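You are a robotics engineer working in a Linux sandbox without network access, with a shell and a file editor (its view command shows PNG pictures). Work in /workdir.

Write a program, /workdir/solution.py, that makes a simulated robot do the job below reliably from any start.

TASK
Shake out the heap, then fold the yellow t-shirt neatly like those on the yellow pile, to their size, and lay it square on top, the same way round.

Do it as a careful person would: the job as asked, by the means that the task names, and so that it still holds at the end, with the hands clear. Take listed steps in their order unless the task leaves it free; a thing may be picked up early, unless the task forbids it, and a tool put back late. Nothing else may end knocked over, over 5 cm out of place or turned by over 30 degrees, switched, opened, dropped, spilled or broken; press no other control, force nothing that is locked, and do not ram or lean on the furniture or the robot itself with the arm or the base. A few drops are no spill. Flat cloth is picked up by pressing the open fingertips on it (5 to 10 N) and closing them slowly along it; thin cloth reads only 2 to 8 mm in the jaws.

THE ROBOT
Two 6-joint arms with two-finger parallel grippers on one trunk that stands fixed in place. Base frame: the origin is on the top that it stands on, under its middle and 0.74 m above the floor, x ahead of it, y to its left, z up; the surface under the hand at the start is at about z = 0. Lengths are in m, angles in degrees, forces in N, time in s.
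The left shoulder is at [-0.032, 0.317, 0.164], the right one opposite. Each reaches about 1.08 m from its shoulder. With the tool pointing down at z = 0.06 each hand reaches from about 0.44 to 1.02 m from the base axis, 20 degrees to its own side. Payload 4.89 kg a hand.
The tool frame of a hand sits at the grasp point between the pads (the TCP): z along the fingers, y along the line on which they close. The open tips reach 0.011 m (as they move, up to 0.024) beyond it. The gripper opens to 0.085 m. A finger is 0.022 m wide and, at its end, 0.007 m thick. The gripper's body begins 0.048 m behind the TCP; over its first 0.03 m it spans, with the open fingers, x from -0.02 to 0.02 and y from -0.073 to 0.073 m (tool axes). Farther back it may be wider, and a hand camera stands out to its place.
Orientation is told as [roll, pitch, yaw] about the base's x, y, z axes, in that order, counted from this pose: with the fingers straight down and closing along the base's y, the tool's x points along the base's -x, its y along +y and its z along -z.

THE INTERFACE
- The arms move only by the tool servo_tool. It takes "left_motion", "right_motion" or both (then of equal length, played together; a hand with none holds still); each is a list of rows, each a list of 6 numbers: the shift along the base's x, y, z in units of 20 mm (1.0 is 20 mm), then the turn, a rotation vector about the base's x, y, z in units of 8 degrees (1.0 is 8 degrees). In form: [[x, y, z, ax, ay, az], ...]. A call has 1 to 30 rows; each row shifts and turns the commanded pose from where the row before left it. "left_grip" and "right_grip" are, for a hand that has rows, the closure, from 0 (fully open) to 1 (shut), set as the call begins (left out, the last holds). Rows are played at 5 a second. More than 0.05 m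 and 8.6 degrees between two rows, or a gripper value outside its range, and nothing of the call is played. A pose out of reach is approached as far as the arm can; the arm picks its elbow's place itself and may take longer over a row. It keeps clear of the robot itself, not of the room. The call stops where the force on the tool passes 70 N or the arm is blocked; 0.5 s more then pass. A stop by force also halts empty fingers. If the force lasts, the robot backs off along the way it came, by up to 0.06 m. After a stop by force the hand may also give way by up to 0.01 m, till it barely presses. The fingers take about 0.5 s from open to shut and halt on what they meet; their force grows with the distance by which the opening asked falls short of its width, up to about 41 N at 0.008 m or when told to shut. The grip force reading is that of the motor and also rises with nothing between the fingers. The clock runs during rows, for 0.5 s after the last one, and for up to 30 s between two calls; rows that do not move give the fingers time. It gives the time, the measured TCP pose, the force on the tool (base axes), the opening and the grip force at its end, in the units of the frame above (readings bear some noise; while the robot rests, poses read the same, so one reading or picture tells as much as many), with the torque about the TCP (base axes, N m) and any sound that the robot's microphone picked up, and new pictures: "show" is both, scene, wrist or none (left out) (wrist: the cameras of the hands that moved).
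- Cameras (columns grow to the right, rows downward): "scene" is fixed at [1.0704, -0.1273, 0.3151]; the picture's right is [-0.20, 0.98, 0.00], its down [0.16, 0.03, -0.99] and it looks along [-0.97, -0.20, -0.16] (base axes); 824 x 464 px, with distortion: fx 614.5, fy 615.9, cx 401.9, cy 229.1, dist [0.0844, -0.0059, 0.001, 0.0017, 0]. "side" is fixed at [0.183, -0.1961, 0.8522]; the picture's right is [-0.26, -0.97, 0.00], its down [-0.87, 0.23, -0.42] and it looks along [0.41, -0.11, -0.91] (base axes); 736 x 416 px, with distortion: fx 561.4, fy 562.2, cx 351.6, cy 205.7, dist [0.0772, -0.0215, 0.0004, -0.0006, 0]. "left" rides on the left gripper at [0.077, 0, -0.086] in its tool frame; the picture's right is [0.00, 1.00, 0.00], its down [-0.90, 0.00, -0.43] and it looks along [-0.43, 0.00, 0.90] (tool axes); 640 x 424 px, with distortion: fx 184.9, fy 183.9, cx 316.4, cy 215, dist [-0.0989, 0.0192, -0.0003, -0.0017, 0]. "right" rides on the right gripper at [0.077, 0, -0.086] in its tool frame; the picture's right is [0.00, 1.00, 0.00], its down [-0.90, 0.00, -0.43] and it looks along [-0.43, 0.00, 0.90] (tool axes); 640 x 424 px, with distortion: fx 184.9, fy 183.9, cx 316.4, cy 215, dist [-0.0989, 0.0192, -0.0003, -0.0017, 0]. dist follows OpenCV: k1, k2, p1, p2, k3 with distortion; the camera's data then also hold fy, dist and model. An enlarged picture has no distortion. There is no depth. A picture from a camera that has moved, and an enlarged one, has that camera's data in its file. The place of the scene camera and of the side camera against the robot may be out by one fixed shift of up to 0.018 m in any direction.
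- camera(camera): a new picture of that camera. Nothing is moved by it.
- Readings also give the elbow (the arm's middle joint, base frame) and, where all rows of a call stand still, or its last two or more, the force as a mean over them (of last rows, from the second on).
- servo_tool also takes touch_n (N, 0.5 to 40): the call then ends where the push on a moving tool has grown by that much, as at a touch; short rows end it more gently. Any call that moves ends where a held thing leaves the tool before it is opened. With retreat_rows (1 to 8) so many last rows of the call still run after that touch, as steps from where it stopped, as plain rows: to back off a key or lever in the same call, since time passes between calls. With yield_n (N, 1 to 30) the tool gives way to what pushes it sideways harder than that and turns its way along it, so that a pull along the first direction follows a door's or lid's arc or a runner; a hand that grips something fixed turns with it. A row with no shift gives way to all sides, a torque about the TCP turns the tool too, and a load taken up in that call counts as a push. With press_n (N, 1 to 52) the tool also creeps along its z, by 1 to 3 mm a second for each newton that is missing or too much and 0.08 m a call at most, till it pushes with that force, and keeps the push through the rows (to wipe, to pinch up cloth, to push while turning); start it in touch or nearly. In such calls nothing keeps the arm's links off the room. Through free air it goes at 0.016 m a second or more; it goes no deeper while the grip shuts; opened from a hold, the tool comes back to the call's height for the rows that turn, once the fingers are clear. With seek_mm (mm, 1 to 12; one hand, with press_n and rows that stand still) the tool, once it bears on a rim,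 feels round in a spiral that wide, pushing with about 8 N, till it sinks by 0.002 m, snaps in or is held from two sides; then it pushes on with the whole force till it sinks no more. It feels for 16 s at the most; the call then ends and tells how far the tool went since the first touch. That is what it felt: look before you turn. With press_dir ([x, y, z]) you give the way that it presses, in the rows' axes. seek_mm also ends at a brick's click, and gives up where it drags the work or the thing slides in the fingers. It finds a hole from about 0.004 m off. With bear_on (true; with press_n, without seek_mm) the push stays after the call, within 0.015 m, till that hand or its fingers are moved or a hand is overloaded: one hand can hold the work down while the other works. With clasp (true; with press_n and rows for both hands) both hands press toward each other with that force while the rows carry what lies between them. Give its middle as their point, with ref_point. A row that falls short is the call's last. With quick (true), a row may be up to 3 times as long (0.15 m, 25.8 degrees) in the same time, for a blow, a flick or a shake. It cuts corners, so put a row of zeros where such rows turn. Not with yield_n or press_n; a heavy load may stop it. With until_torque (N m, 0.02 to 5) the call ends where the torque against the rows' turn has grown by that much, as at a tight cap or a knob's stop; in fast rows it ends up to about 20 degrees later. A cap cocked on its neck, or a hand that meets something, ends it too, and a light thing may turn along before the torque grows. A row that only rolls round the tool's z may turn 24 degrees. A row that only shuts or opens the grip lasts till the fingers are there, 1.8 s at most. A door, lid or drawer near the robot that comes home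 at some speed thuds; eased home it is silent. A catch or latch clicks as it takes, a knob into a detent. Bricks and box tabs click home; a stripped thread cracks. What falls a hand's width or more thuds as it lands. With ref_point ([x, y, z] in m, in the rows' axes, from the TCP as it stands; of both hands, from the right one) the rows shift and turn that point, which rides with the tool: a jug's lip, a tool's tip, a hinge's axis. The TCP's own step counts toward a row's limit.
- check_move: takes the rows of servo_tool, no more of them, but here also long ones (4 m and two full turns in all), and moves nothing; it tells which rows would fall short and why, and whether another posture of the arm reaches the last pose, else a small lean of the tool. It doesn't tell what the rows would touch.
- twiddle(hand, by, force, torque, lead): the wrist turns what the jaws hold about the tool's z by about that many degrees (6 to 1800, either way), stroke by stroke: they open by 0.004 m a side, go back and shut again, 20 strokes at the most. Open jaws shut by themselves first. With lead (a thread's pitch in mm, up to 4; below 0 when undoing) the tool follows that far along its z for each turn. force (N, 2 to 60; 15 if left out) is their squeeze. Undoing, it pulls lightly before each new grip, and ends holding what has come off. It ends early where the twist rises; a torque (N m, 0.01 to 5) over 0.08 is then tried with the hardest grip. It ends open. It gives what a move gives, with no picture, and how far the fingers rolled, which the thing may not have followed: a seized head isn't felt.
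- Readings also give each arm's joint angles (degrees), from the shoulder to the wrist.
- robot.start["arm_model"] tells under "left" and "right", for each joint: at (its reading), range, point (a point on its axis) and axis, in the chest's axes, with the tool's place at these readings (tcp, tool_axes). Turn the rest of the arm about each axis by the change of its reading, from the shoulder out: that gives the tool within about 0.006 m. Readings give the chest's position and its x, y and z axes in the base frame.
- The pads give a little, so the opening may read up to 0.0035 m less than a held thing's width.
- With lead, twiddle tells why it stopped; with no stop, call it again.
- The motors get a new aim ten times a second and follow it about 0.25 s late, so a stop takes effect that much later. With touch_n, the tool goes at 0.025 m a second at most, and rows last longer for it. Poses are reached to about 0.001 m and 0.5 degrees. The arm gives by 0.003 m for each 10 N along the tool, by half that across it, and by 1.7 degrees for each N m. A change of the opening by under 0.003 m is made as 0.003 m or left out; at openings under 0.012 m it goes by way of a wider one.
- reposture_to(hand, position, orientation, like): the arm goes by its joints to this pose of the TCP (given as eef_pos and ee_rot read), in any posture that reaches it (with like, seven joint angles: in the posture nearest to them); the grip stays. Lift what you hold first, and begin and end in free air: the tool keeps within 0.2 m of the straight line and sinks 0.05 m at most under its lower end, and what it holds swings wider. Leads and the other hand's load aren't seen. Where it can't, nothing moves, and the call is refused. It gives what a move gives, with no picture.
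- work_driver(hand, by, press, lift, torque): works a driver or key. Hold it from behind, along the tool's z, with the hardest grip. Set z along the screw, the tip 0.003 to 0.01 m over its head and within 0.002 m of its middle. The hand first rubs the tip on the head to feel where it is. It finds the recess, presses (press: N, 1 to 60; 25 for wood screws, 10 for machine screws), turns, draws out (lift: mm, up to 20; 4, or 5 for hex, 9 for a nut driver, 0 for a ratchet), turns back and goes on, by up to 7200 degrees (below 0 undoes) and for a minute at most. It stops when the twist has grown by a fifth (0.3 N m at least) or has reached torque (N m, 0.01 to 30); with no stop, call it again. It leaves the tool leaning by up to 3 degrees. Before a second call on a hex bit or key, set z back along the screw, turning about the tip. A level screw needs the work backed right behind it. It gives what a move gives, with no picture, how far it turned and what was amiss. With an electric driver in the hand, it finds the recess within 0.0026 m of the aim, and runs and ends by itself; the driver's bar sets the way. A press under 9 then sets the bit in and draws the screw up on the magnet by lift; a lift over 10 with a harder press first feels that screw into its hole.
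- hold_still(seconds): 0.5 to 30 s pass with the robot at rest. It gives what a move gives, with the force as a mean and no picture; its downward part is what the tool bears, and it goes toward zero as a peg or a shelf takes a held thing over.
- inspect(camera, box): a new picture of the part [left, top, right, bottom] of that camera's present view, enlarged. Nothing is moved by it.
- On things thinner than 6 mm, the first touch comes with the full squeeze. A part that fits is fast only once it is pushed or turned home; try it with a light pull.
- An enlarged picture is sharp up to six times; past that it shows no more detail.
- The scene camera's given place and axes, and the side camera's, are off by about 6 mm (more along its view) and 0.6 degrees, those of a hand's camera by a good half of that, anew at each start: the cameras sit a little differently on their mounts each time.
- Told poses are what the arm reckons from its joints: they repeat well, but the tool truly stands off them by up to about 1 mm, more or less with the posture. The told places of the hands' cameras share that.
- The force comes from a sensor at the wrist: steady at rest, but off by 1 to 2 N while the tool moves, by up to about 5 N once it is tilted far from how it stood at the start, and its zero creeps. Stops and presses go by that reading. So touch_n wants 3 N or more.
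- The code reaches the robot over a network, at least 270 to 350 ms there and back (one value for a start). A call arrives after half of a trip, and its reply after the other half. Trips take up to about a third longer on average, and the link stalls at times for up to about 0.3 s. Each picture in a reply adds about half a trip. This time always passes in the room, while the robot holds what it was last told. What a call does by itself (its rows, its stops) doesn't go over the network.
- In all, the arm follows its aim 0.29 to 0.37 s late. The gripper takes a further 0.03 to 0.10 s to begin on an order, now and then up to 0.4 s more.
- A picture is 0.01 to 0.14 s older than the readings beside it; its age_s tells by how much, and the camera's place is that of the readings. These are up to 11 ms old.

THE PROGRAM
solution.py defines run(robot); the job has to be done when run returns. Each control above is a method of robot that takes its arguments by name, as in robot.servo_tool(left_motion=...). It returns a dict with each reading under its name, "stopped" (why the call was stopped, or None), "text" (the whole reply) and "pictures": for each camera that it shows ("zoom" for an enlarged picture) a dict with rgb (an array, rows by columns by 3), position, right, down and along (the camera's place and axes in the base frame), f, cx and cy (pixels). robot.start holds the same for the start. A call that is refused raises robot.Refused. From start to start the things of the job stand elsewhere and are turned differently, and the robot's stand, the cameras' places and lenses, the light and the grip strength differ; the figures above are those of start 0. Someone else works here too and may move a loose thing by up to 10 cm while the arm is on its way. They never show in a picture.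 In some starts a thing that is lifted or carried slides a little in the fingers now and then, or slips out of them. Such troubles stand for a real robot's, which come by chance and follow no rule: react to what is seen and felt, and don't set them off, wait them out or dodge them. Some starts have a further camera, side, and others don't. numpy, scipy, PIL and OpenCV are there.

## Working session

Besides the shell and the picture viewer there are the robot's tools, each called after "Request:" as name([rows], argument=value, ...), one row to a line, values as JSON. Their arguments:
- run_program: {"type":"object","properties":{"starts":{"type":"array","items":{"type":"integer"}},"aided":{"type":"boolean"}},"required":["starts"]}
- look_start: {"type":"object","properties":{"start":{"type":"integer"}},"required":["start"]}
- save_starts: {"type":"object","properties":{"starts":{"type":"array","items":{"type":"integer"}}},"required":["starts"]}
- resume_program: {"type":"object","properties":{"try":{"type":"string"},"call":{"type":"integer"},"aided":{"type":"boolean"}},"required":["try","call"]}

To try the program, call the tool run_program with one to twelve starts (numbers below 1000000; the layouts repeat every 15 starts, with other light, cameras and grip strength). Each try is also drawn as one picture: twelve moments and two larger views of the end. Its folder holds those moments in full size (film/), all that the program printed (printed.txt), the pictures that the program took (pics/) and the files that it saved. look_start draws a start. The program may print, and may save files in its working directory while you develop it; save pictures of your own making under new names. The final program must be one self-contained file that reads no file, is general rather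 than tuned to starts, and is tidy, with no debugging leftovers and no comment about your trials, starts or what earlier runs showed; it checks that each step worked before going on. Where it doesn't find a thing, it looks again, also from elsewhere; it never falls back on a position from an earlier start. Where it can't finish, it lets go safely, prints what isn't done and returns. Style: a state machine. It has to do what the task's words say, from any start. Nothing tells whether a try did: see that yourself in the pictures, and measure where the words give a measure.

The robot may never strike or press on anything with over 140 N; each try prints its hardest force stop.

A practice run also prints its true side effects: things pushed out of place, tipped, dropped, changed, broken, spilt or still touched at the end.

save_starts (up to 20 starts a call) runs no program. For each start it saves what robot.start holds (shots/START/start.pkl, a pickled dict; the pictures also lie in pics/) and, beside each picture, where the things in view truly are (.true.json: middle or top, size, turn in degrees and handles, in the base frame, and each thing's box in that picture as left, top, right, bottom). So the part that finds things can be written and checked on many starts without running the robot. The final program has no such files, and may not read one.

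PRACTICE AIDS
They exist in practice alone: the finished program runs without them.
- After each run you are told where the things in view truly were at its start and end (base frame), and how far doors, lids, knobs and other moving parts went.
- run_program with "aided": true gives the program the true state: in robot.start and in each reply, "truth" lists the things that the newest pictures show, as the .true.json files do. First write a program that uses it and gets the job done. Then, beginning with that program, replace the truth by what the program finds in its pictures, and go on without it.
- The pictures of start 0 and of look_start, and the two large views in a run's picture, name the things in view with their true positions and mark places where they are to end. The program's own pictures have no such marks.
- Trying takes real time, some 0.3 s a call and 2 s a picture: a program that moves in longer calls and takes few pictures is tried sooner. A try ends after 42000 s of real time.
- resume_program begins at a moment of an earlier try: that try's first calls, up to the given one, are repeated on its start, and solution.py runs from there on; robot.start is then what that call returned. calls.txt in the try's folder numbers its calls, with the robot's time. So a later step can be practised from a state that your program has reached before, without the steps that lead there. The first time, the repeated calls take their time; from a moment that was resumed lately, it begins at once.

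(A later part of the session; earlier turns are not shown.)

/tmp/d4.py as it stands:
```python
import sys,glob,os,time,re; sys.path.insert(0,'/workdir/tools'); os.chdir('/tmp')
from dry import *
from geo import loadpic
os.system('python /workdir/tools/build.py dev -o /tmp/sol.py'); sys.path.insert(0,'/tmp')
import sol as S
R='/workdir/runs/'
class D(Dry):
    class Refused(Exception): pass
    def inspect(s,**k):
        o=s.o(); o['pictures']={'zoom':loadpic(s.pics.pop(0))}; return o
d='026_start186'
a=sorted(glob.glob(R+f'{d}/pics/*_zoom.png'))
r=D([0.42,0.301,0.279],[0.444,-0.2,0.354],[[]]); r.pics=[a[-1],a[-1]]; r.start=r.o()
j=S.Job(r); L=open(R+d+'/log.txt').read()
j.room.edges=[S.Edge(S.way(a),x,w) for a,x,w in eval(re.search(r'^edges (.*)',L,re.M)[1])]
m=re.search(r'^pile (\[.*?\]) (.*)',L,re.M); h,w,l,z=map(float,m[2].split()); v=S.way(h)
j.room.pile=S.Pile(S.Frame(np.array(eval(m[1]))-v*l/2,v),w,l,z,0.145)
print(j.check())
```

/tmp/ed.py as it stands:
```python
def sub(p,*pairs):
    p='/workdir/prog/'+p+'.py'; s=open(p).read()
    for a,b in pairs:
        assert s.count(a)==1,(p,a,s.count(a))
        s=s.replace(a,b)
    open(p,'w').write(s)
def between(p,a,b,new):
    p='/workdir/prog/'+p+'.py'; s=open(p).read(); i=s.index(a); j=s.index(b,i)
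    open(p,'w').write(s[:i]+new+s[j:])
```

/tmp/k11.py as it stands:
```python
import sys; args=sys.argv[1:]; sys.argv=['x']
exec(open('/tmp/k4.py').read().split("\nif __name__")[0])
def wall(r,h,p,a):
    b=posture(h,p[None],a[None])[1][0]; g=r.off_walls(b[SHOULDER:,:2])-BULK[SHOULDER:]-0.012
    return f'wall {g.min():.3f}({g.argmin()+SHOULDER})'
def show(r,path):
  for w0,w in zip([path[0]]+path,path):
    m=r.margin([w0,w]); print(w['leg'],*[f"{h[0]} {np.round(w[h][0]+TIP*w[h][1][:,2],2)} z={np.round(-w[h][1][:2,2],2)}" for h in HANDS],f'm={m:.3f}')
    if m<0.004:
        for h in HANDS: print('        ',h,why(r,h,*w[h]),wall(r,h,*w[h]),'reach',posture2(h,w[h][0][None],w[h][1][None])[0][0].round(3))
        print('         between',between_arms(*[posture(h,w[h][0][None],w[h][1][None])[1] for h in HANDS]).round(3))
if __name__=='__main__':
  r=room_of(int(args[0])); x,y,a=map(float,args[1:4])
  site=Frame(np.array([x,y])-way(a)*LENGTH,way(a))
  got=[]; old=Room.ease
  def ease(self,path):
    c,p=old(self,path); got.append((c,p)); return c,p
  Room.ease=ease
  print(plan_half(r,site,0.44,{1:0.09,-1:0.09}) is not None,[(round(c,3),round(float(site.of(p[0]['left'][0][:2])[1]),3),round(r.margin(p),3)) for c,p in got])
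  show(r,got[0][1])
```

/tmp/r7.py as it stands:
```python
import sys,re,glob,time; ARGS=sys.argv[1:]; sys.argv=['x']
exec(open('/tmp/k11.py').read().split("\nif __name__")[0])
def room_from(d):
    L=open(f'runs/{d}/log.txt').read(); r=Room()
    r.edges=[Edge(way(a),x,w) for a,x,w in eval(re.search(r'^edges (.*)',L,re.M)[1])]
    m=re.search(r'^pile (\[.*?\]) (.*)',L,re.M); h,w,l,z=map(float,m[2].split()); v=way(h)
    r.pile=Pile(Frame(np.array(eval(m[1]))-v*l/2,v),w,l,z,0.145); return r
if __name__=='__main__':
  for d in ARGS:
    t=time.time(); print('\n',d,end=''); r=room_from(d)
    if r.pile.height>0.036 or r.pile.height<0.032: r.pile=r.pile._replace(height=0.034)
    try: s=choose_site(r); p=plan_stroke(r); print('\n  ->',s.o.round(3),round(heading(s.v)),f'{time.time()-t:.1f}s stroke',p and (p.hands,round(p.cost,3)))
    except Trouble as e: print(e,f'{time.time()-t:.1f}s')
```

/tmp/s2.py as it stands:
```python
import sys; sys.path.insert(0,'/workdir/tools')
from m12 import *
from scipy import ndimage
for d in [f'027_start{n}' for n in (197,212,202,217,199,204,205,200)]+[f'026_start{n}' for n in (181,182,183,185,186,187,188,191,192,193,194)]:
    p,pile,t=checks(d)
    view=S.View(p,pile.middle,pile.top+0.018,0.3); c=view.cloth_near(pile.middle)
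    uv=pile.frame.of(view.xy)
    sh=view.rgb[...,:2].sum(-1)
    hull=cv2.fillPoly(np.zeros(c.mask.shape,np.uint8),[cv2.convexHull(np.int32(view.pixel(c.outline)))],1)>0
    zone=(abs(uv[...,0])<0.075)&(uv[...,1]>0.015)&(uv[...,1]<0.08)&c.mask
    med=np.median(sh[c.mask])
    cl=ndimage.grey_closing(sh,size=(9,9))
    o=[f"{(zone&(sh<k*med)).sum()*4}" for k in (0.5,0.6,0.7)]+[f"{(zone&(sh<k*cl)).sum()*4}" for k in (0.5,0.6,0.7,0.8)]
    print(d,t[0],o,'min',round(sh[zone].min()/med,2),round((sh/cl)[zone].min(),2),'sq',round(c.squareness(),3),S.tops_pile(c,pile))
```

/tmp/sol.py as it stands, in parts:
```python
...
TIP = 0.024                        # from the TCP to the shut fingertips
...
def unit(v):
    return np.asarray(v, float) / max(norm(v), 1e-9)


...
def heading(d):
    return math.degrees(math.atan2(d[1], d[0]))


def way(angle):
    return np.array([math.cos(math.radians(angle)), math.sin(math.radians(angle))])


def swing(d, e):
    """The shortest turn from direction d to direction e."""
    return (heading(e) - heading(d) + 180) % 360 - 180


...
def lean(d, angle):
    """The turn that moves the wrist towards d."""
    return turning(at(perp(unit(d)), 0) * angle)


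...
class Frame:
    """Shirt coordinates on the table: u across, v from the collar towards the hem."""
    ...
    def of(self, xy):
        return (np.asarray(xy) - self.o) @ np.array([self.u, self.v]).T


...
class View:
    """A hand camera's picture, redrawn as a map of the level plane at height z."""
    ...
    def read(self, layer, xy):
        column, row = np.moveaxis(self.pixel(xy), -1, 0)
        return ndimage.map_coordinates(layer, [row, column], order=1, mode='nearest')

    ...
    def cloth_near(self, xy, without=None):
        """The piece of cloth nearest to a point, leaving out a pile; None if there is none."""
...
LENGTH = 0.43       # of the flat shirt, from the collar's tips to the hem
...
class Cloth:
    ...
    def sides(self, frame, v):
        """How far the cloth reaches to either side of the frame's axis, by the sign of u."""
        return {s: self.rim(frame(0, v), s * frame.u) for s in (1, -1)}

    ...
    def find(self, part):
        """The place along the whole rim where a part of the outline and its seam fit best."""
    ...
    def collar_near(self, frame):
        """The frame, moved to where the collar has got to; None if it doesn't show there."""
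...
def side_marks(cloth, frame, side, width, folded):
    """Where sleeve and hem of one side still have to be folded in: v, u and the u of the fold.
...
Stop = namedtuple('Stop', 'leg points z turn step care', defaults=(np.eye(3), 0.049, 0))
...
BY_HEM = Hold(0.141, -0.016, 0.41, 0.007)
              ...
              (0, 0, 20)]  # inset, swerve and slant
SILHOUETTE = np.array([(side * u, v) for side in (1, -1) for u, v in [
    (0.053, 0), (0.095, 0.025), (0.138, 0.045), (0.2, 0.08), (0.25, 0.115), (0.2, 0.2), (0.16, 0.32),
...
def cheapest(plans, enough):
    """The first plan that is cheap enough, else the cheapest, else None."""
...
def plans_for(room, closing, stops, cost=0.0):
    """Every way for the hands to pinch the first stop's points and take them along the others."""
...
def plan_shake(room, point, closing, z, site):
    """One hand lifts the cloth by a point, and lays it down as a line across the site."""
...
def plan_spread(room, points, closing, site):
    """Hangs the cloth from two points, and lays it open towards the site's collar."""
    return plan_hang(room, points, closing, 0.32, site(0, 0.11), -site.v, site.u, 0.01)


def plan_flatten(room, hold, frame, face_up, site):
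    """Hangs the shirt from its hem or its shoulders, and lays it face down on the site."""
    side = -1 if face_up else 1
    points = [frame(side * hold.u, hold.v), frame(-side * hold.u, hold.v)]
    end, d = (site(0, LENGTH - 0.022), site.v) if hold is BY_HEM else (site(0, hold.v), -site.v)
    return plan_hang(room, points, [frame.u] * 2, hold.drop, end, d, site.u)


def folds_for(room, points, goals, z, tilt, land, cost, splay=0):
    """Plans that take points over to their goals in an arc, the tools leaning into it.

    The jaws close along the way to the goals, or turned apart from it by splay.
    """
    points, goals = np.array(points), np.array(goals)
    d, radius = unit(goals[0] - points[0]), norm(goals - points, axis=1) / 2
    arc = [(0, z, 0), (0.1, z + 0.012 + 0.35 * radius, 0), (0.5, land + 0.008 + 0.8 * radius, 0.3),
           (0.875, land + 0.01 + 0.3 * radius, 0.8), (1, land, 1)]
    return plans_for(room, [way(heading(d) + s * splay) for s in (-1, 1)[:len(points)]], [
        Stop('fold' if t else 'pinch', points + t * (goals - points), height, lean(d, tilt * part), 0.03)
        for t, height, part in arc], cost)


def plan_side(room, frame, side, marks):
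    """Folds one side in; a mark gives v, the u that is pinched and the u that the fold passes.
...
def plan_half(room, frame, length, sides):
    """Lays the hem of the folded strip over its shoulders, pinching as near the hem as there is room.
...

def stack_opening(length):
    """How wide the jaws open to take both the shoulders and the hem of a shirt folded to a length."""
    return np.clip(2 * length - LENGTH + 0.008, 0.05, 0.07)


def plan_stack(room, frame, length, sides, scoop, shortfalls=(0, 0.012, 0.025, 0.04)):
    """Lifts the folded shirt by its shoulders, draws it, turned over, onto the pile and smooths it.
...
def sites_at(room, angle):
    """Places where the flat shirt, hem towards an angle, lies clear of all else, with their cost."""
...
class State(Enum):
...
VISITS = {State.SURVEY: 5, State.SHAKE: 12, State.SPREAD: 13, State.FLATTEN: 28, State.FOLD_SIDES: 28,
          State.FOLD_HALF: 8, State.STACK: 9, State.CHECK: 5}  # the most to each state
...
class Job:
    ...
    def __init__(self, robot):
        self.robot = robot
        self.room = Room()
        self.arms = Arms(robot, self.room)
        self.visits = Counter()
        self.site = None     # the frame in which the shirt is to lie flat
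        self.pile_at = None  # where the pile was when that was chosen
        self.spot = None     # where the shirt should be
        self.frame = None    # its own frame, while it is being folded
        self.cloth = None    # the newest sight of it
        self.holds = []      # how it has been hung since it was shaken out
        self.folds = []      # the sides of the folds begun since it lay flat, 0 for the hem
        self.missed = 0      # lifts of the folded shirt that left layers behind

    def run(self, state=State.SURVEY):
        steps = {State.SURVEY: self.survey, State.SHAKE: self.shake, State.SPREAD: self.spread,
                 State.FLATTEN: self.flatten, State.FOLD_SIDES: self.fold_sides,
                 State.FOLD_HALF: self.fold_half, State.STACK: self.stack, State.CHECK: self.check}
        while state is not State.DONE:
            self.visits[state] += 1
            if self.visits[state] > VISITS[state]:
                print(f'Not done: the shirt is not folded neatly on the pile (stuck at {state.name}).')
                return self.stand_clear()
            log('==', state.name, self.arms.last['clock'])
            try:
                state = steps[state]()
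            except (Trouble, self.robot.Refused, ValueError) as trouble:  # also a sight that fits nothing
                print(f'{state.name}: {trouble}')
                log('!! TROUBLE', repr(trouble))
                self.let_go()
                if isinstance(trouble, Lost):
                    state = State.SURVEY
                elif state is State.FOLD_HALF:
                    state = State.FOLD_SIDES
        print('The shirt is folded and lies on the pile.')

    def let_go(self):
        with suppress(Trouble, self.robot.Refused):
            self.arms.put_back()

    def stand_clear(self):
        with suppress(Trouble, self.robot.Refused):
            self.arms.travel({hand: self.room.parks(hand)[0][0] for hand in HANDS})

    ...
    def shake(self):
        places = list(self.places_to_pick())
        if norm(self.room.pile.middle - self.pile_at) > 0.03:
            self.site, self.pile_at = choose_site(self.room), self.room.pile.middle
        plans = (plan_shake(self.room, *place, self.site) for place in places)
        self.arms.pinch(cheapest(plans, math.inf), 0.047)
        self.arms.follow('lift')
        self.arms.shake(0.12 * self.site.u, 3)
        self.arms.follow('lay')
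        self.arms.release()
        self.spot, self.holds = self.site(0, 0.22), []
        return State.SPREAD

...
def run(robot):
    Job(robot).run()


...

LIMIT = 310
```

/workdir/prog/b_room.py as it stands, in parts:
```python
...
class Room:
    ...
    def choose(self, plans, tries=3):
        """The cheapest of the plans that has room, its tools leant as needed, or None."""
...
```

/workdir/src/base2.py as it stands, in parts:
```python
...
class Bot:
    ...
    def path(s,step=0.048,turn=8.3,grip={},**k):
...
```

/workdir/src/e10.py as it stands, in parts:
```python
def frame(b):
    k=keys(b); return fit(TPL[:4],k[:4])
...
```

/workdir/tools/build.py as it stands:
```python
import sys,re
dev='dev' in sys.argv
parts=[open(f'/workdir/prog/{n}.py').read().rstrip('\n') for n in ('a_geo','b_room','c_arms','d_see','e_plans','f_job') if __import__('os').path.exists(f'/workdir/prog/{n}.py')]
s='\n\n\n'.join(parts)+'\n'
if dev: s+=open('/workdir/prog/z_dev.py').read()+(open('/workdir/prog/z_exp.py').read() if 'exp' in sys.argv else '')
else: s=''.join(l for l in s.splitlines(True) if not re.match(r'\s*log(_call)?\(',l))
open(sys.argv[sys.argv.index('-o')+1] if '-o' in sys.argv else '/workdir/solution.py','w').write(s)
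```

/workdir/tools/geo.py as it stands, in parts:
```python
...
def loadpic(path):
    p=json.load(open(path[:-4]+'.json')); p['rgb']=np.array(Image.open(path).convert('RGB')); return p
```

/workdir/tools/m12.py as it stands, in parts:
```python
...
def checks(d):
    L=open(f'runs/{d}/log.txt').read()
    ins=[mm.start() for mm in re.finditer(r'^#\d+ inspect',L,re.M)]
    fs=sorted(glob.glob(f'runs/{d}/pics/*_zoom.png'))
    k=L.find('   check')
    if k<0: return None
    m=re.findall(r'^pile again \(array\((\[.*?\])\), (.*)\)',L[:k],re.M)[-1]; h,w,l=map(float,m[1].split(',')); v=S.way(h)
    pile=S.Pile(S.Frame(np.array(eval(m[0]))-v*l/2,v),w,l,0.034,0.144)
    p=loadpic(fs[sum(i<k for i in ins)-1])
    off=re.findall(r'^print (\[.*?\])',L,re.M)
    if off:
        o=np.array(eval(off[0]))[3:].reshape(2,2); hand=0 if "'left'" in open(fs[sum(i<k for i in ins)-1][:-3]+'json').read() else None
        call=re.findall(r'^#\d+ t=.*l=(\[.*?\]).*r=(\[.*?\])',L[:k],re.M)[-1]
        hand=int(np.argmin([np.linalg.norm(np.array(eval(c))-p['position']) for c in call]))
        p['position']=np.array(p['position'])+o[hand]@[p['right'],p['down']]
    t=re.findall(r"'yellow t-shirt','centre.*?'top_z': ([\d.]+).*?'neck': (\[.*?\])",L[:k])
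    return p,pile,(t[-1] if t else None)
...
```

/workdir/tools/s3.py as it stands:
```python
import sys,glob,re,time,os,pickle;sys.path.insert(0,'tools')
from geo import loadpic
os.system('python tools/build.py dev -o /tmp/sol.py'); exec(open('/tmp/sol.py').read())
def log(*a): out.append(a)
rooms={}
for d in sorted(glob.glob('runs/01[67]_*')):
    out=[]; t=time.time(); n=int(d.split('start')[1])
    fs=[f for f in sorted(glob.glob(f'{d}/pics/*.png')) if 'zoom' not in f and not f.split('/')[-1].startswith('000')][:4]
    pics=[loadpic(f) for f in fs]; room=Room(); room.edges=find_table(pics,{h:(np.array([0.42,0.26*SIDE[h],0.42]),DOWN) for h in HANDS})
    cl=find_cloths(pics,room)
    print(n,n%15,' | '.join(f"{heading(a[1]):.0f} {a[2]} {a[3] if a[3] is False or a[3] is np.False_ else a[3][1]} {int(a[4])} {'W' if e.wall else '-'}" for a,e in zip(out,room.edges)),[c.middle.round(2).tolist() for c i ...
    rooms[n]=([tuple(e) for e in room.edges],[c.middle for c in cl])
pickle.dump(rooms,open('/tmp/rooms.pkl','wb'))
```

```bash
cd /workdir; sed -i 's/p=plan_stroke(r); /p=None; /' /tmp/r7.py; (python /tmp/r7.py 027_start195 027_start202 > /tmp/o0.txt 2>&1 & python /tmp/r7.py 027_start225 027_start197 027_start196 > /tmp/o1.txt 2>&1; wait); cat /tmp/o0.txt /tmp/o1.txt | cut -c1-200 | tail -90
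```

```text
   site 0.0944 [ 0.653 -0.329] 172     rehearse 0.2891
   site 0.1005 [ 0.595 -0.322] -178     rehearse None
   site 0.1013 [ 0.399 -0.067] -98     rehearse 0.1743     rehearse 0.0368
   site 0.1015 [ 0.525 -0.392] -178     rehearse None
   site 0.1019 [ 0.56 -0.34] 152     rehearse 0.0814     rehearse 0.0023     rehearse 0.0315     rehearse None
   site 0.1033 [ 0.49  -0.402] 142     rehearse None
   site 0.1064 [ 0.63 -0.41] 152     rehearse 0.1373     rehearse 0.0026     rehearse 0.0307     rehearse 0.0036     rehearse None
   site 0.1069 [ 0.645 -0.386] 162     rehearse None
   site 0.1098 [ 0.456 -0.075] -108     rehearse None
   site 0.113 [ 0.322 -0.16 ] -128     rehearse None
   site 0.1157 [ 0.603 -0.269] 172     rehearse None
   site 0.1158 [ 0.533 -0.449] 172     rehearse None
   site 0.1193 [ 0.585 -0.316] 162     rehearse None
   site 0.1244 [ 0.29 -0.12] -118     rehearse None
   site 0.1335 [ 0.525 -0.516] 162     rehearse None
  -> [ 0.65  -0.205] -168 85.0s stroke None

 027_start202
   site 0.0226 [0.135 0.081] -3     rehearse 0.0254     rehearse 0.0006     rehearse 0.0001     rehearse 0.0025     rehearse 0.0001     rehearse 0.0702
   site 0.0232 [0.135 0.161] -3     rehearse 0.026     rehearse 0.0011     rehearse 0.0192     rehearse 0.0028     rehearse 0.001     rehearse 0.2832
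   site 0.0242 [0.127 0.093] 7     rehearse 0.0068     rehearse 0.0012     rehearse 0.0829     rehearse 0.0128
   site 0.0248 [0.145 0.011] -3     rehearse 0.0849     rehearse 0.0001     rehearse 0.0001     rehearse 0.003     rehearse 0.0001     rehearse 0.068
  -> [0.135 0.081] -3 26.8s stroke None

 027_start225
   site 0.0294 [ 0.649 -0.159] -158     rehearse 0.1634     rehearse 0.0396     rehearse 0.0305     rehearse 0.0045     rehearse 0.0168     rehearse 0.028
   site 0.0324 [ 0.602 -0.106] -148     rehearse 0.2814
   site 0.0422 [ 0.309 -0.061] -68     rehearse 0.0782     rehearse None
   site 0.044 [ 0.276 -0.068] -58     rehearse 0.0728     rehearse None
   site 0.0468 [ 0.579 -0.056] -138     rehearse 0.2296     rehearse 0.0857
   site 0.0475 [ 0.236 -0.061] -48     rehearse 0.0379     rehearse 0.073     rehearse 0.0033     rehearse None
   site 0.0476 [ 0.355 -0.04 ] -78     rehearse 0.0905     rehearse 0.0501     rehearse 0.0045     rehearse None
   site 0.0481 [ 0.564 -0.409] 132     rehearse 0.0263     rehearse 0.0032     rehearse 0.0411     rehearse None
   site 0.0486 [ 0.66  -0.205] -168     rehearse 0.1634     rehearse 0.0037     rehearse 0.012     rehearse 0.0059     rehearse 0.0425     rehearse 0.0273
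   site 0.0492 [ 0.286 -0.111] -48     rehearse 0.0719     rehearse 0.0449     rehearse 0.0033     rehearse 0.0474     rehearse None
   site 0.0521 [ 0.206 -0.068] -58     rehearse 0.054     rehearse None
   site 0.0532 [ 0.599 -0.209] -158     rehearse None
   site 0.0555 [ 0.629 -0.106] -138     rehearse 0.0953     rehearse 0.0859     rehearse 0.031     rehearse 0.0085     rehearse 0.0161     rehearse 0.0271
   site 0.0575 [ 0.259 -0.111] -68     rehearse 0.0924     rehearse None
   site 0.0592 [ 0.599 -0.109] -158     rehearse 0.1647     rehearse 0.04     rehearse 0.0305     rehearse 0.0051     rehearse 0.0441
   site 0.06 [ 0.614 -0.459] 132     rehearse 0.0263     rehearse 0.0027     rehearse 0.0311     rehearse None
   site 0.0608 [ 0.532 -0.126] -148     rehearse None
   site 0.0637 [ 0.402 -0.025] -88     rehearse 0.1178     rehearse 0.051     rehearse 0.0044     rehearse 0.0868
   site 0.0644 [ 0.305 -0.09 ] -78     rehearse 0.0932     rehearse 0.0836     rehearse 0.0057     rehearse None
   site 0.0671 [ 0.602 -0.09 ] -128     rehearse 0.0897     rehearse 0.0863     rehearse 0.0312     rehearse None
   site 0.0675 [ 0.55  -0.352] 142     rehearse 0.0801     rehearse 0.0029     rehearse 0.041     rehearse None
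   site 0.0675 [ 0.494 -0.409] 132     rehearse 0.0805     rehearse 0.0041     rehearse 0.0526     rehearse None
   site 0.07 [ 0.459 -0.017] -98     rehearse 0.1389     rehearse 0.1399
   site 0.0711 [ 0.61  -0.265] -168     rehearse None
   site 0.0712 [ 0.592 -0.176] -148     rehearse None
   site 0.0718 [ 0.552 -0.04 ] -128     rehearse 0.2153     rehearse 0.0861
   site 0.0722 [ 0.516 -0.035] -108     rehearse 0.0916     rehearse 0.0868     rehearse 0.0058     rehearse None
   site 0.0723 [ 0.665 -0.272] -178     rehearse 0.1638     rehearse 0.002     rehearse 0.0301     rehearse 0.0042     rehearse 0.0434
   site 0.0731 [ 0.239 -0.041] -68     rehearse 0.0535     rehearse 0.0525     rehearse 0.005     rehearse None
   site 0.0732 [ 0.56 -0.07] -118     rehearse 0.1174     rehearse 0.0864     rehearse 0.0864
   site 0.0767 [ 0.61  -0.145] -168     rehearse 0.1411     rehearse 0.004     rehearse 0.0472     rehearse 0.0051     rehearse 0.0427
   site 0.0809 [ 0.6   -0.412] 142     rehearse 0.08     rehearse 0.0027     rehearse 0.0317     rehearse None
   site 0.0815 [ 0.352 -0.075] -88     rehearse 0.146     rehearse 0.0469     rehearse 0.0053     rehearse None
   site 0.0827 [ 0.519 -0.096] -138     rehearse None
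   site 0.0859 [0.295 0.   ] -78     rehearse 0.0893     rehearse 0.0462     rehearse 0.0047     rehearse None
   site 0.0883 [ 0.663 -0.329] 172     rehearse 0.2295
   site 0.0926 [ 0.615 -0.322] -178     rehearse None
   site 0.0929 [ 0.409 -0.067] -98     rehearse 0.174     rehearse 0.0368
   site 0.0945 [ 0.57 -0.33] 152     rehearse 0.082     rehearse 0.0023     rehearse 0.0315     rehearse None
   site 0.0958 [ 0.535 -0.402] -178     rehearse None
   site 0.0994 [ 0.64 -0.41] 152     rehearse 0.1373     rehearse 0.0026     rehearse 0.0307     rehearse 0.0035     rehearse None
   site 0.0999 [ 0.665 -0.386] 162     rehearse 0.2436
   site 0.1018 [ 0.466 -0.085] -108     rehearse None
   site 0.1021 [ 0.5   -0.402] 142     rehearse 0.1386     rehearse 0.0041     rehearse 0.0414     rehearse None
   site 0.1057 [ 0.332 -0.005] -88     rehearse 0.1134     rehearse None
   site 0.1065 [ 0.562 -0.15 ] -128     rehearse 0.2305
   site 0.1095 [ 0.49 -0.05] -118     rehearse 0.3405
   site 0.1095 [ 0.543 -0.459] 172     rehearse None
   site 0.1107 [ 0.613 -0.389] 172     rehearse None
   site 0.1118 [ 0.595 -0.306] 162     rehearse None
   site 0.1137 [ 0.51 -0.12] -118     rehearse None
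   site 0.1207 [ 0.416 -0.145] -108     rehearse None
   site 0.1298 [ 0.535 -0.526] 162     rehearse None
  -> [ 0.66  -0.205] -168 114.7s stroke None

 027_start197
   site 0.0113 [0.226 0.055] 4     rehearse 0.01     rehearse 0.0002     rehearse 0.0002     rehearse 0.0011     rehearse 0.0002     rehearse 0.0553
   site 0.0114 [0.226 0.042] -6     rehearse 0.0105     rehearse 0.0003     rehearse 0.0003     rehearse 0.0018     rehearse 0.0003     rehearse 0.0553
  -> [0.226 0.055] 4 22.4s stroke None

 027_start196
   site 0.0156 [0.245 0.007] 1     rehearse 0.0855     rehearse 0.0     rehearse 0.0     rehearse 0.0024     rehearse 0.0     rehearse 0.0264
   site 0.0167 [0.207 0.211] -19     rehearse 0.0049     rehearse 0.0009     rehearse 0.0009     rehearse 0.0035     rehearse 0.0009     rehearse 0.1003
   site 0.0171 [0.235 0.087] 1     rehearse 0.0255     rehearse 0.0     rehearse 0.0     rehearse 0.0018     rehearse 0.0     rehearse 0.0264
  -> [0.235 0.087] 1 14.0s stroke None
```

```bash
cd /workdir; cat > /tmp/s4.py <<'E'
import sys,time,os; A2=sys.argv[1:]; sys.argv=['x']
exec(open('/tmp/r7.py').read().split("\nif __name__")[0])
log=lambda *a:None
r=room_from('027_start225'); r.pile=r.pile._replace(height=0.034); half=r.pile.width/2
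c=lambda p:p and (round(float(p.cost),3),len(p.hands))
for ang in map(float,A2):
  for cost,s in sites_at(r,ang):
    h=plan_half(r,s,LENGTH+0.012,{1:half,-1:half}); o=[c(h)]
    if h and h.cost<0.1:
        o+=[c(plan_side(r,s,side,[(0.125,0.2,half),(LENGTH-0.02,0.14,half)])) for side in (1,-1)]
        o+=['hem',c(plan_flatten(r,BY_HEM,Frame(s(0,LENGTH-0.05),s.v),False,s))]
        o+=['stack',c(plan_stack(r,s,0.245,{1:half,-1:half},10,(0,)))]
        o+=['spread',c(plan_spread(r,s(np.array([0.23,-0.23]),0.22),[-s.u,s.u],s))]
    print(round(cost,3),s.o.round(3),ang,*o,flush=True)
E
(python /tmp/s4.py 110 120 130 140 150 > /tmp/o0.txt 2>&1 & python /tmp/s4.py -30 -45 -60 -75 -90 -135 > /tmp/o1.txt 2>&1; wait); cat /tmp/o0.txt /tmp/o1.txt
```

```text
0.032 [ 0.494 -0.502] 110.0 (0.009, 2) (0.004, 2) (0.086, 2) hem None stack None spread None
0.046 [ 0.444 -0.552] 110.0 (0.081, 2) (0.005, 2) (0.047, 1) hem None stack None spread None
0.07 [ 0.444 -0.452] 110.0 (0.009, 2) (0.005, 2) (0.037, 1) hem None stack None spread None
0.029 [ 0.538 -0.466] 120.0 (0.026, 2) (0.003, 2) (0.049, 2) hem None stack None spread None
0.046 [ 0.467 -0.486] 120.0 (0.087, 2) (0.004, 2) (0.088, 2) hem None stack None spread None
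0.057 [ 0.528 -0.536] 120.0 (0.081, 2) (0.004, 2) (0.041, 1) hem None stack None spread None
0.026 [ 0.568 -0.415] 130.0 (0.026, 2) (0.003, 2) (0.034, 1) hem None stack None spread None
0.041 [ 0.618 -0.465] 130.0 (0.025, 2) (0.003, 2) (0.031, 1) hem None stack None spread None
0.044 [ 0.498 -0.425] 130.0 (0.081, 2) (0.004, 2) (0.051, 2) hem None stack None spread None
0.046 [ 0.545 -0.358] 140.0 (0.079, 2) (0.003, 2) (0.036, 1) hem None stack (0.03, 2) spread None
0.059 [ 0.595 -0.408] 140.0 (0.079, 2) (0.002, 2) (0.032, 1) hem None stack None spread None
0.077 [ 0.485 -0.398] 140.0 (0.086, 2) (0.004, 2) (0.104, 2) hem None stack None spread None
0.076 [ 0.566 -0.337] 150.0 (0.08, 2) (0.002, 2) (0.033, 1) hem None stack (0.03, 2) spread None
0.083 [ 0.636 -0.418] 150.0 (0.087, 2) (0.002, 2) (0.031, 1) hem None stack (0.163, 2) spread (0.004, 2)
0.111 [ 0.516 -0.387] 150.0 None
0.026 [ 0.214 -0.132] -30.0 (0.014, 2) (0.036, 1) (0.002, 2) hem None stack None spread (0.017, 2)
0.028 [ 0.278 -0.118] -45.0 (0.076, 2) (0.035, 1) (0.003, 2) hem None stack None spread (0.046, 2)
0.029 [ 0.228 -0.068] -45.0 (0.018, 2) (0.045, 1) (0.003, 2) hem None stack None spread None
0.028 [ 0.282 -0.074] -60.0 (0.073, 2) (0.045, 1) (0.004, 2) hem (0.044, 2) stack (0.069, 2) spread None
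0.037 [ 0.212 -0.064] -60.0 (0.054, 2) None (0.005, 2) hem None stack (0.069, 2) spread None
0.03 [ 0.334 -0.042] -75.0 (0.079, 2) (0.05, 2) (0.004, 2) hem (0.053, 2) stack (0.04, 2) spread None
0.049 [ 0.294 -0.102] -75.0 (0.127, 2)
0.075 [ 0.264 -0.032] -75.0 (0.09, 2) None (0.005, 2) hem None stack (0.041, 2) spread None
0.055 [ 0.41  -0.025] -90.0 (0.118, 2)
0.075 [ 0.36  -0.075] -90.0 (0.147, 2)
0.1 [ 0.34  -0.005] -90.0 (0.114, 2)
0.052 [ 0.572 -0.048] -135.0 (0.265, 2)
0.057 [ 0.622 -0.098] -135.0 (0.089, 2) (0.088, 2) (0.031, 1) hem (0.017, 2) stack (0.027, 2) spread (0.01, 2)
0.089 [ 0.552 -0.118] -135.0 None
```

```bash
cd /workdir; cat > /tmp/s5.py <<'E'
import sys,time,os; A2=sys.argv[1:]; sys.argv=['x']
exec(open('/tmp/r7.py').read().split("\nif __name__")[0])
log=lambda *a:None
r=room_from('027_start225'); r.pile=r.pile._replace(height=0.034); half=r.pile.width/2
x,y,a=map(float,A2); f=Frame((x,y),way(a)); length=0.44; goal=2*r.pile.length+0.088
def plan(sp,inset):
    sp=np.array(sp); u=np.array([1,-1])*(half-np.where(sp==0,0.022,0.014))
    v=length-0.013-np.array(inset)
    points=f(u,v); goals=f(u,goal-v); z,tilt,land=0.006,25,0.02
    d, radius = unit(goals[0] - points[0]), norm(goals - points, axis=1) / 2
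    arc = [(0, z, 0), (0.1, z + 0.012 + 0.35 * radius, 0), (0.5, land + 0.008 + 0.8 * radius, 0.3),(0.875, land + 0.01 + 0.3 * radius, 0.8), (1, land, 1)]
    return r.choose(plans_for(r,[way(heading(d)+s) for s in sp],[Stop('fold' if t else 'pinch', points + t * (goals - points), height, lean(d, tilt * part), 0.03) for t, height, part in arc]))
print('u',f.u,'d',-f.v)
for sp in [(0,0),(0,45),(0,-45),(0,60),(0,90),(45,0),(-45,0),(90,0),(-45,45),(45,-45),(45,45),(-45,-45),(-60,60),(45,90),(-45,90),(90,45),(90,-45)]:
    o=[]
    for inset in (0,0.005,0.01,0.02):
        p=plan(sp,inset)
        o.append(p and f"{p.cost:.3f} {p.hands[0][0]} "+'/'.join(f"{math.degrees(math.acos(-p.path[0][h][1][2,2])):.0f}" for h in p.hands))
    print(sp,*o,sep='   ',flush=True)
E
(python /tmp/s5.py 0.649 -0.159 -158 > /tmp/o0.txt 2>&1 & python /tmp/s5.py 0.622 -0.098 -135 > /tmp/o1.txt 2>&1; wait); cat /tmp/o0.txt /tmp/o1.txt
```

```text
u [-0.37460659  0.92718385] d [0.92718385 0.37460659]
(0, 0)   None   None   None   None
(0, 45)   None   None   None   None
(0, -45)   0.124 l 30/45   0.124 l 30/45   0.124 l 30/45   0.123 l 30/45
(0, 60)   None   None   None   None
(0, 90)   None   None   None   0.086 l 0/45
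(45, 0)   None   None   None   None
(-45, 0)   0.126 l 45/30   0.125 l 45/30   0.125 l 45/30   0.124 l 45/30
(90, 0)   0.127 l 45/30   0.126 l 45/30   0.106 l 30/15   0.079 l 30/30
(-45, 45)   0.125 l 45/30   0.124 l 45/30   0.123 l 45/30   0.079 l 30/30
(45, -45)   None   None   None   0.148 l 15/45
(45, 45)   0.171 l 45/45   0.171 l 45/45   0.127 l 30/45   0.125 l 30/45
(-45, -45)   0.169 l 45/45   0.169 l 45/45   0.169 l 45/45   0.168 l 45/45
(-60, 60)   0.123 l 45/30   0.078 l 30/30   0.077 l 30/30   0.051 l 15/30
(45, 90)   None   None   0.045 l 0/30   0.044 l 0/30
(-45, 90)   0.078 l 30/30   0.077 l 30/30   0.051 l 15/30   0.049 l 15/30
(90, 45)   0.079 l 30/30   0.078 l 30/30   0.078 l 30/30   0.051 l 15/30
(90, -45)   None   None   None   None
u [-0.70710678  0.70710678] d [0.70710678 0.70710678]
(0, 0)   None   None   None   None
(0, 45)   None   None   None   None
(0, -45)   None   None   None   None
(0, 60)   None   None   None   None
(0, 90)   None   None   None   None
(45, 0)   0.053 l 15/30   0.051 l 15/30   0.044 l 30/0   0.042 l 30/0
(-45, 0)   None   None   None   None
(90, 0)   0.088 l 45/0   0.088 l 45/0   0.044 l 30/0   0.016 l 15/0
(-45, 45)   None   None   0.169 l 45/45   0.050 l 15/30
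(45, -45)   0.097 l 45/15   0.095 l 45/15   0.081 l 30/30   0.026 l 15/15
(45, 45)   0.051 l 15/30   0.051 l 15/30   0.051 l 15/30   0.048 l 15/30
(-45, -45)   0.125 l 45/30   0.125 l 45/30   0.104 l 30/15   0.053 l 30/15
(-60, 60)   0.051 l 15/30   0.049 l 15/30   0.049 l 15/30   0.022 l 15/15
(45, 90)   None   None   None   None
(-45, 90)   0.050 l 15/30   0.050 l 15/30   0.050 l 15/30   0.024 l 15/15
(90, 45)   0.048 l 30/15   0.022 l 15/15   0.021 l 15/15   0.013 l 15/0
(90, -45)   0.087 l 45/0   0.043 l 30/0   0.042 l 30/0   0.015 l 15/0
```

```bash
cd /workdir; python - <<'E'
exec(open('/tmp/ed.py').read())
between('e_plans','def folds_for','def stack_opening','''def folds_for(room, points, goals, z, tilt, land, cost, splays=(0, 0)):
    """Plans that take points over to their goals in an arc, the tools leaning into it.

    The jaws close along the way to the goals, or turned from it by their splays.
    """
    points, goals = np.array(points), np.array(goals)
    d, radius = unit(goals[0] - points[0]), norm(goals - points, axis=1) / 2
    arc = [(0, z, 0), (0.1, z + 0.012 + 0.35 * radius, 0), (0.5, land + 0.008 + 0.8 * radius, 0.3),
           (0.875, land + 0.01 + 0.3 * radius, 0.8), (1, land, 1)]
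    return plans_for(room, [way(heading(d) + splay) for splay in splays[:len(points)]], [
        Stop('fold' if t else 'pinch', points + t * (goals - points), height, lean(d, tilt * part), 0.03)
        for t, height, part in arc], cost)


def plan_side(room, frame, side, marks):
    """Folds one side in; a mark gives v, the u that is pinched and the u that the fold passes.

    Where both hands have too little room, one hand takes the first mark alone.
    """
    def plan(marks, cost):
        return room.choose(folds_for(
            room, [frame(side * u, v) for v, u, _ in marks],
            [frame(side * (2 * crease - u), v) for v, u, crease in marks], 0.003, 35, 0.012, cost))

    return cheapest(itertools.starmap(plan, [(marks, 0), (marks[:1], 0.06)]), 0.06)


def plan_half(room, frame, length, sides):
    """Lays the hem of the folded strip over its shoulders, pinching as near the hem as there is room.

    Close to an arm's base the jaws close aslant or across, which lets the tools lean away from it.
    """
    goal = 2 * room.pile.length + 0.088

    def plans(splays):
        u = np.array([side * (sides[side] - (0.013 if splay else 0.022))
                      for side, splay in zip((1, -1), splays)])
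        for inset in (0, 0.005, 0.01, 0.02):
            v = length - 0.013 - inset
            yield from folds_for(room, frame(u, v), frame(u - (sides[1] - sides[-1]) / 2, goal - v), 0.006,
                                 25, 0.02, 200 * inset ** 2 + sum(map(abs, splays)) / 4500, splays)

    return cheapest((room.choose(plans(splays)) for splays in SPLAYS), 0.06)


''')
sub('e_plans',("SILHOUETTE = np","SPLAYS = [(0, 0), (90, 45), (-45, 90), (45, 0), (0, -45), (-60, 60)]\nSILHOUETTE = np"))
E
python tools/build.py dev -o /tmp/sol.py;  (python /tmp/r7.py 027_start195 027_start196 > /tmp/o0.txt 2>&1 & python /tmp/r7.py 027_start225 027_start202  > /tmp/o1.txt 2>&1; wait); cat /tmp/o0.txt /tmp/o1.txt | cut -c1-200 | grep -E "start|->|(rehearse.*){6}"
```

```text
 027_start195
   site 0.0335 [ 0.639 -0.159] -158     rehearse 0.13     rehearse 0.0404     rehearse 0.0605     rehearse 0.0049     rehearse 0.017     rehearse 0.0272
   site 0.0538 [ 0.65  -0.205] -168     rehearse 0.1266     rehearse 0.0025     rehearse 0.0122     rehearse 0.0062     rehearse 0.0452     rehearse 0.0265
  -> [ 0.65  -0.205] -168 144.1s stroke None
 027_start196
   site 0.0156 [0.245 0.007] 1     rehearse 0.0463     rehearse 0.0     rehearse 0.0     rehearse 0.0024     rehearse 0.0     rehearse 0.0264
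   site 0.0167 [0.207 0.211] -19     rehearse 0.0049     rehearse 0.0009     rehearse 0.0009     rehearse 0.0035     rehearse 0.0009     rehearse 0.1003
   site 0.0171 [0.235 0.087] 1     rehearse 0.0255     rehearse 0.0     rehearse 0.0     rehearse 0.0018     rehearse 0.0     rehearse 0.0264
  -> [0.235 0.087] 1 13.8s stroke None
 027_start225
   site 0.0294 [ 0.649 -0.159] -158     rehearse 0.1134     rehearse 0.0396     rehearse 0.0605     rehearse 0.0045     rehearse 0.0168     rehearse 0.028
   site 0.0486 [ 0.66  -0.205] -168     rehearse 0.1153     rehearse 0.0037     rehearse 0.012     rehearse 0.0059     rehearse 0.0425     rehearse 0.0273
  -> [ 0.66  -0.205] -168 154.7s stroke None
 027_start202
   site 0.0226 [0.135 0.081] -3     rehearse 0.0254     rehearse 0.0006     rehearse 0.0001     rehearse 0.0025     rehearse 0.0001     rehearse 0.0702
   site 0.0232 [0.135 0.161] -3     rehearse 0.026     rehearse 0.0011     rehearse 0.0192     rehearse 0.0028     rehearse 0.001     rehearse 0.2832
   site 0.0242 [0.127 0.093] 7     rehearse 0.0068     rehearse 0.0012     rehearse 0.0658     rehearse 0.0128     rehearse 0.0004     rehearse 0.112
   site 0.0248 [0.145 0.011] -3     rehearse 0.0407     rehearse 0.0001     rehearse 0.0001     rehearse 0.003     rehearse 0.0001     rehearse 0.068
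  -> [0.135 0.081] -3 39.5s stroke None
```

```bash
cd /workdir; cat > /tmp/s6.py <<'E'
import sys,time,os; A2=sys.argv[1:]; sys.argv=['x']
exec(open('/tmp/r7.py').read().split("\nif __name__")[0])
log=lambda *a:None
r=room_from('027_start225'); r.pile=r.pile._replace(height=0.034); half=r.pile.width/2
x,y,a=map(float,A2); f0=Frame((x,y),way(a))
for du,dv in ((0,0),(0.012,0),(-0.012,0),(0,0.012),(0,-0.012),(0,-0.025)):
    f=Frame(f0(du,dv),f0.v); t=time.time()
    p=plan_half(r,f,0.44,{1:half,-1:half})
    o=[]
    for h in (p.hands if p else ()):
        q,ax=p.path[0][h]; uv=f.of((q+TIP*ax[:,2])[:2])
        o.append(f"{h[0]} u={uv[0]:.3f} in={0.427-uv[1]:.3f} splay={(swing(-f.v,ax[:2,1])+90)%180-90:.0f} lean={math.degrees(math.acos(-ax[2,2])):.0f}")
    print(du,dv,p and round(p.cost,3),*o,f'{time.time()-t:.1f}s',flush=True)
E
(python /tmp/s6.py 0.655 -0.205 -168 > /tmp/o0.txt 2>&1 & python /tmp/s6.py 0.622 -0.098 -135 > /tmp/o1.txt 2>&1; wait); cat /tmp/o0.txt /tmp/o1.txt; grep -A200 "027_start225" /tmp/o1.txt | head -0
```

```text
0 0 0.116 l u=0.077 in=0.005 splay=90 lean=30 r u=-0.077 in=0.005 splay=45 lean=30 2.8s
0.012 0 0.118 l u=0.077 in=0.000 splay=-45 lean=0 r u=-0.077 in=-0.000 splay=-90 lean=45 3.0s
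-0.012 0 0.112 l u=0.077 in=0.005 splay=-60 lean=30 r u=-0.077 in=0.005 splay=60 lean=30 2.6s
0 0.012 0.127 l u=0.077 in=-0.000 splay=-45 lean=15 r u=-0.077 in=-0.000 splay=-90 lean=45 2.0s
0 -0.012 0.084 l u=0.077 in=0.005 splay=-60 lean=15 r u=-0.077 in=0.005 splay=60 lean=30 2.9s
0 -0.025 0.071 l u=0.077 in=0.000 splay=-45 lean=0 r u=-0.077 in=-0.000 splay=-90 lean=30 3.4s
0 0 0.058 l u=0.077 in=0.005 splay=-90 lean=15 r u=-0.077 in=0.005 splay=45 lean=15 1.4s
0.012 0 0.08 l u=0.077 in=0.000 splay=-90 lean=30 r u=-0.077 in=0.000 splay=45 lean=15 4.3s
-0.012 0 0.052 l u=0.077 in=0.000 splay=-90 lean=15 r u=-0.077 in=0.000 splay=45 lean=15 1.1s
0 0.012 0.084 l u=0.077 in=0.005 splay=-90 lean=30 r u=-0.077 in=0.005 splay=45 lean=15 3.5s
0 -0.012 0.051 l u=0.077 in=0.000 splay=-90 lean=15 r u=-0.077 in=0.000 splay=45 lean=15 1.2s
0 -0.025 0.042 l u=0.077 in=0.000 splay=-90 lean=15 r u=-0.077 in=0.000 splay=45 lean=0 1.4s
```

```bash
cd /workdir; python - <<'E'
exec(open('/tmp/ed.py').read())
between('f_job','    def run(self, state','    def let_go','''    def run(self):
        steps = {State.SURVEY: self.survey, State.SHAKE: self.shake, State.SPREAD: self.spread,
                 State.FLATTEN: self.flatten, State.FOLD_SIDES: self.fold_sides,
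                 State.FOLD_HALF: self.fold_half, State.STACK: self.stack, State.CHECK: self.check}
        state = State.SURVEY
        while state is not State.DONE:
            self.visits[state] += 1
            if self.visits[state] > VISITS[state]:
                print(f'Not done: the shirt is not folded neatly on the pile (stuck at {state.name}).')
                self.stand_clear()
                return
            log('==', state.name, self.arms.last['clock'])
            try:
                state, self.setbacks = steps[state](), 0
            except (Trouble, self.robot.Refused, ValueError) as trouble:
                print(f'{state.name}: {trouble}')
                log('!! TROUBLE', repr(trouble))
                self.let_go()
                self.setbacks += 1
                state = self.retry(state, trouble)
        print('The shirt is folded and lies on the pile.')

    def retry(self, state, trouble):
        """The state to go on with after a step has failed."""
        if isinstance(trouble, Lost):
            return State.SURVEY
        if self.setbacks > 2 and state not in (State.SURVEY, State.CHECK):
            return State.SHAKE
        return State.FOLD_SIDES if state is State.FOLD_HALF else state

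''')
sub('f_job',("        self.site = None     #","        self.setbacks = 0    # steps that have failed one after the other\n        self.site = None     #"),
("        plans = (plan_shake(self.room, *place, self.site) for place in places)\n",
 "        first = self.setbacks // 2\n        plans = (plan_shake(self.room, *place, self.site) for place in places[first:] + places[:first])\n"))
sub('z_dev',("LIMIT = 310","LIMIT = 500"))
E
python tools/build.py dev -o /tmp/sol.py; (python /tmp/s3.py 027_start202 1 > /tmp/o0.txt 2>&1; python /tmp/s3.py 027_start197 1 >> /tmp/o0.txt 2>&1) & (sed -i 's/^chosen.*/chosen [0.65, -0.205] -168/' runs/027_start210/log.txt; python /tmp/s3.py 027_start210 3 > /tmp/o1.txt 2>&1); wait; cat /tmp/o0.txt /tmp/o1.txt | grep -v "^        [0-9o]\|  at$"
```

```text
--- round 0
spread 0.003 0.0153 ('right', 'left')
hem 0.0 0.0348 ('right', 'left')
shoulders up 0.003 0.0211 ('right', 'left')
shoulders down 0.002 0.0211 ('right', 'left')
side 1 0.0 0.0231 ('right', 'left')
side -1 0.0 0.0157 ('right', 'left')
half 0.004 0.013 ('right', 'left')
stack 0.074 0.0006 ('right', 'left')
repick 0.007 0.0102 ('left',)
--- round 0
spread 0.001 0.0101 ('right', 'left')
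hem 0.0 0.039 ('right', 'left')
shoulders up 0.002 0.0255 ('right', 'left')
shoulders down 0.002 0.0255 ('right', 'left')
side 1 0.0 0.0369 ('left', 'right')
side -1 0.0 0.0308 ('left', 'right')
half 0.004 0.0194 ('right', 'left')
stack 0.055 0.0033 ('right', 'left')
repick 0.021 0.0102 ('right',)
--- round 0
spread 0.006 0.0099 ('left', 'right')
hem 0.01 0.0083 ('left', 'right')
   hem 0.006 ['detour 1 0.0s']
   look 0.004 ['detour 1 0.0s']
shoulders up 0.017 0.0121 ('left', 'right')
   shoulders up 0.005 ['detour 1 0.0s']
shoulders down 0.006 0.0116 ('left', 'right')
side 1 0.003 0.016 ('right', 'left')
side -1 0.047 0.024 ('right', 'left')
half 0.126 0.0123 ('left', 'right')
stack 0.026 0.011 ('left', 'right')
repick 0.008 0.0082 ('right',)
   repick 0.008 ['detour 4 0.1s']
--- round 1
spread 0.005 0.0093 ('left', 'right')
hem 0.01 0.0064 ('left', 'right')
   hem 0.007 ['detour 1 0.0s']
   look 0.004 ['detour 1 0.0s']
shoulders up 0.016 0.0121 ('left', 'right')
   shoulders up 0.010 ['detour 1 0.0s']
shoulders down 0.006 0.0121 ('left', 'right')
side 1 0.003 0.0205 ('right', 'left')
side -1 0.048 0.0139 ('right', 'left')
half 0.11 0.0102 ('left', 'right')
   half 0.005 ['detour 1 0.0s']
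stack 0.026 0.011 ('left', 'right')
repick 0.008 0.0082 ('right',)
   repick 0.008 ['detour 4 0.1s']
--- round 2
spread 0.006 0.0209 ('left', 'right')
   spread 0.014 ['detour 1 0.0s']
hem 0.008 0.0083 ('left', 'right')
   hem 0.006 ['detour 1 0.0s']
   look 0.004 ['detour 1 0.0s']
shoulders up 0.007 0.0114 ('left', 'right')
   shoulders up 0.008 ['detour 1 0.0s']
shoulders down 0.007 0.0121 ('left', 'right')
side 1 0.002 0.0018 ('right', 'left')
side -1 0.021 0.0085 ('right', 'left')
half 0.072 0.0117 ('left', 'right')
   half 0.005 ['detour 1 0.0s']
stack 0.026 0.011 ('left', 'right')
repick 0.008 0.0082 ('right',)
   repick 0.008 ['detour 4 0.1s']
```

```bash
cd /workdir; cat > /tmp/s7.py <<'E'
import sys; sys.path.insert(0,'/workdir/tools')
from m12 import *
S.log=lambda *a:None
for d in [f'027_start{n}' for n in (196,197,199,202,204,205,217)]+['026_start181']:
    L=open(f'runs/{d}/log.txt').read()
    ins=[mm.start() for mm in re.finditer(r'^#\d+ inspect',L,re.M)]; fs=sorted(glob.glob(f'runs/{d}/pics/*_zoom.png'))
    folded=[]; fr=None
    for m in list(re.finditer('   sides',L))[:3 if '196' not in d else 2]:
        p=loadpic(fs[sum(i<m.start() for i in ins)-1]); c=S.View(p,(0.42,0.1),0.004).cloth_near((0.42,0.1))
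        if not fr: h,n=c.find(S.HEM),c.find(S.NECK); fr=S.Frame(n.frame.o,h.frame.o-n.frame.o)
        fr=c.collar_near(fr)
        for side in (1,-1):
            mk=S.side_marks(c,fr,side,0.182,folded)
            if mk: print(d,side,np.round(mk,3).tolist()); folded.append(side); break
        else: print(d,'half')
E
python /tmp/s7.py; python /tmp/s2.py 2>/dev/null | awk '{print $1,$NF}' | tr '\n' ' '; python tools/build.py dev; sed -i 's/r.pics=\[a\[-1\],a\[-1\]\]/r.pics=[a[-1]]/' /tmp/d4.py; python /tmp/d4.py
```

```text
027_start196 1 [[0.112, 0.177, 0.096], [0.421, 0.141, 0.111]]
027_start196 -1 [[0.113, 0.181, 0.101], [0.423, 0.128, 0.076]]
027_start197 1 [[0.115, 0.19, 0.102], [0.423, 0.146, 0.111]]
027_start197 -1 [[0.113, 0.179, 0.096], [0.426, 0.134, 0.091]]
027_start197 half
027_start199 1 [[0.129, 0.22, 0.102], [0.413, 0.139, 0.111]]
027_start199 -1 [[0.105, 0.151, 0.093], [0.413, 0.12, 0.079]]
027_start199 half
027_start202 1 [[0.11, 0.193, 0.102], [0.413, 0.14, 0.111]]
027_start202 -1 [[0.111, 0.178, 0.094], [0.422, 0.12, 0.086]]
027_start202 half
027_start204 1 [[0.11, 0.182, 0.096], [0.417, 0.138, 0.111]]
027_start204 -1 [[0.11, 0.172, 0.101], [0.418, 0.129, 0.092]]
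027_start204 half
027_start205 1 [[0.147, 0.162, 0.096], [0.412, 0.137, 0.111]]
027_start205 -1 [[0.111, 0.172, 0.087], [0.413, 0.13, 0.088]]
027_start205 half
027_start217 1 [[0.122, 0.192, 0.102], [0.427, 0.14, 0.111]]
027_start217 -1 [[0.109, 0.171, 0.099], [0.415, 0.122, 0.086]]
027_start217 half
026_start181 1 [[0.117, 0.187, 0.102], [0.422, 0.141, 0.111]]
026_start181 -1 [[0.104, 0.177, 0.106], [0.417, 0.127, 0.078]]
026_start181 half
027_start197 True 027_start212 True 027_start202 False 027_start217 True 027_start199 True 027_start204 True 027_start205 True 027_start200 True 026_start181 False 026_start182 False 026_start183 True 026_start185 False 026_start186 True 026_start187 True 026_start188 True 026_start191 True 026_start192 True 026_start193 False 026_start194 True State.DONE
```

```bash
cd /workdir; rm -rf prog_v5; cp -r prog prog_v5
```

```text
(no output)
```

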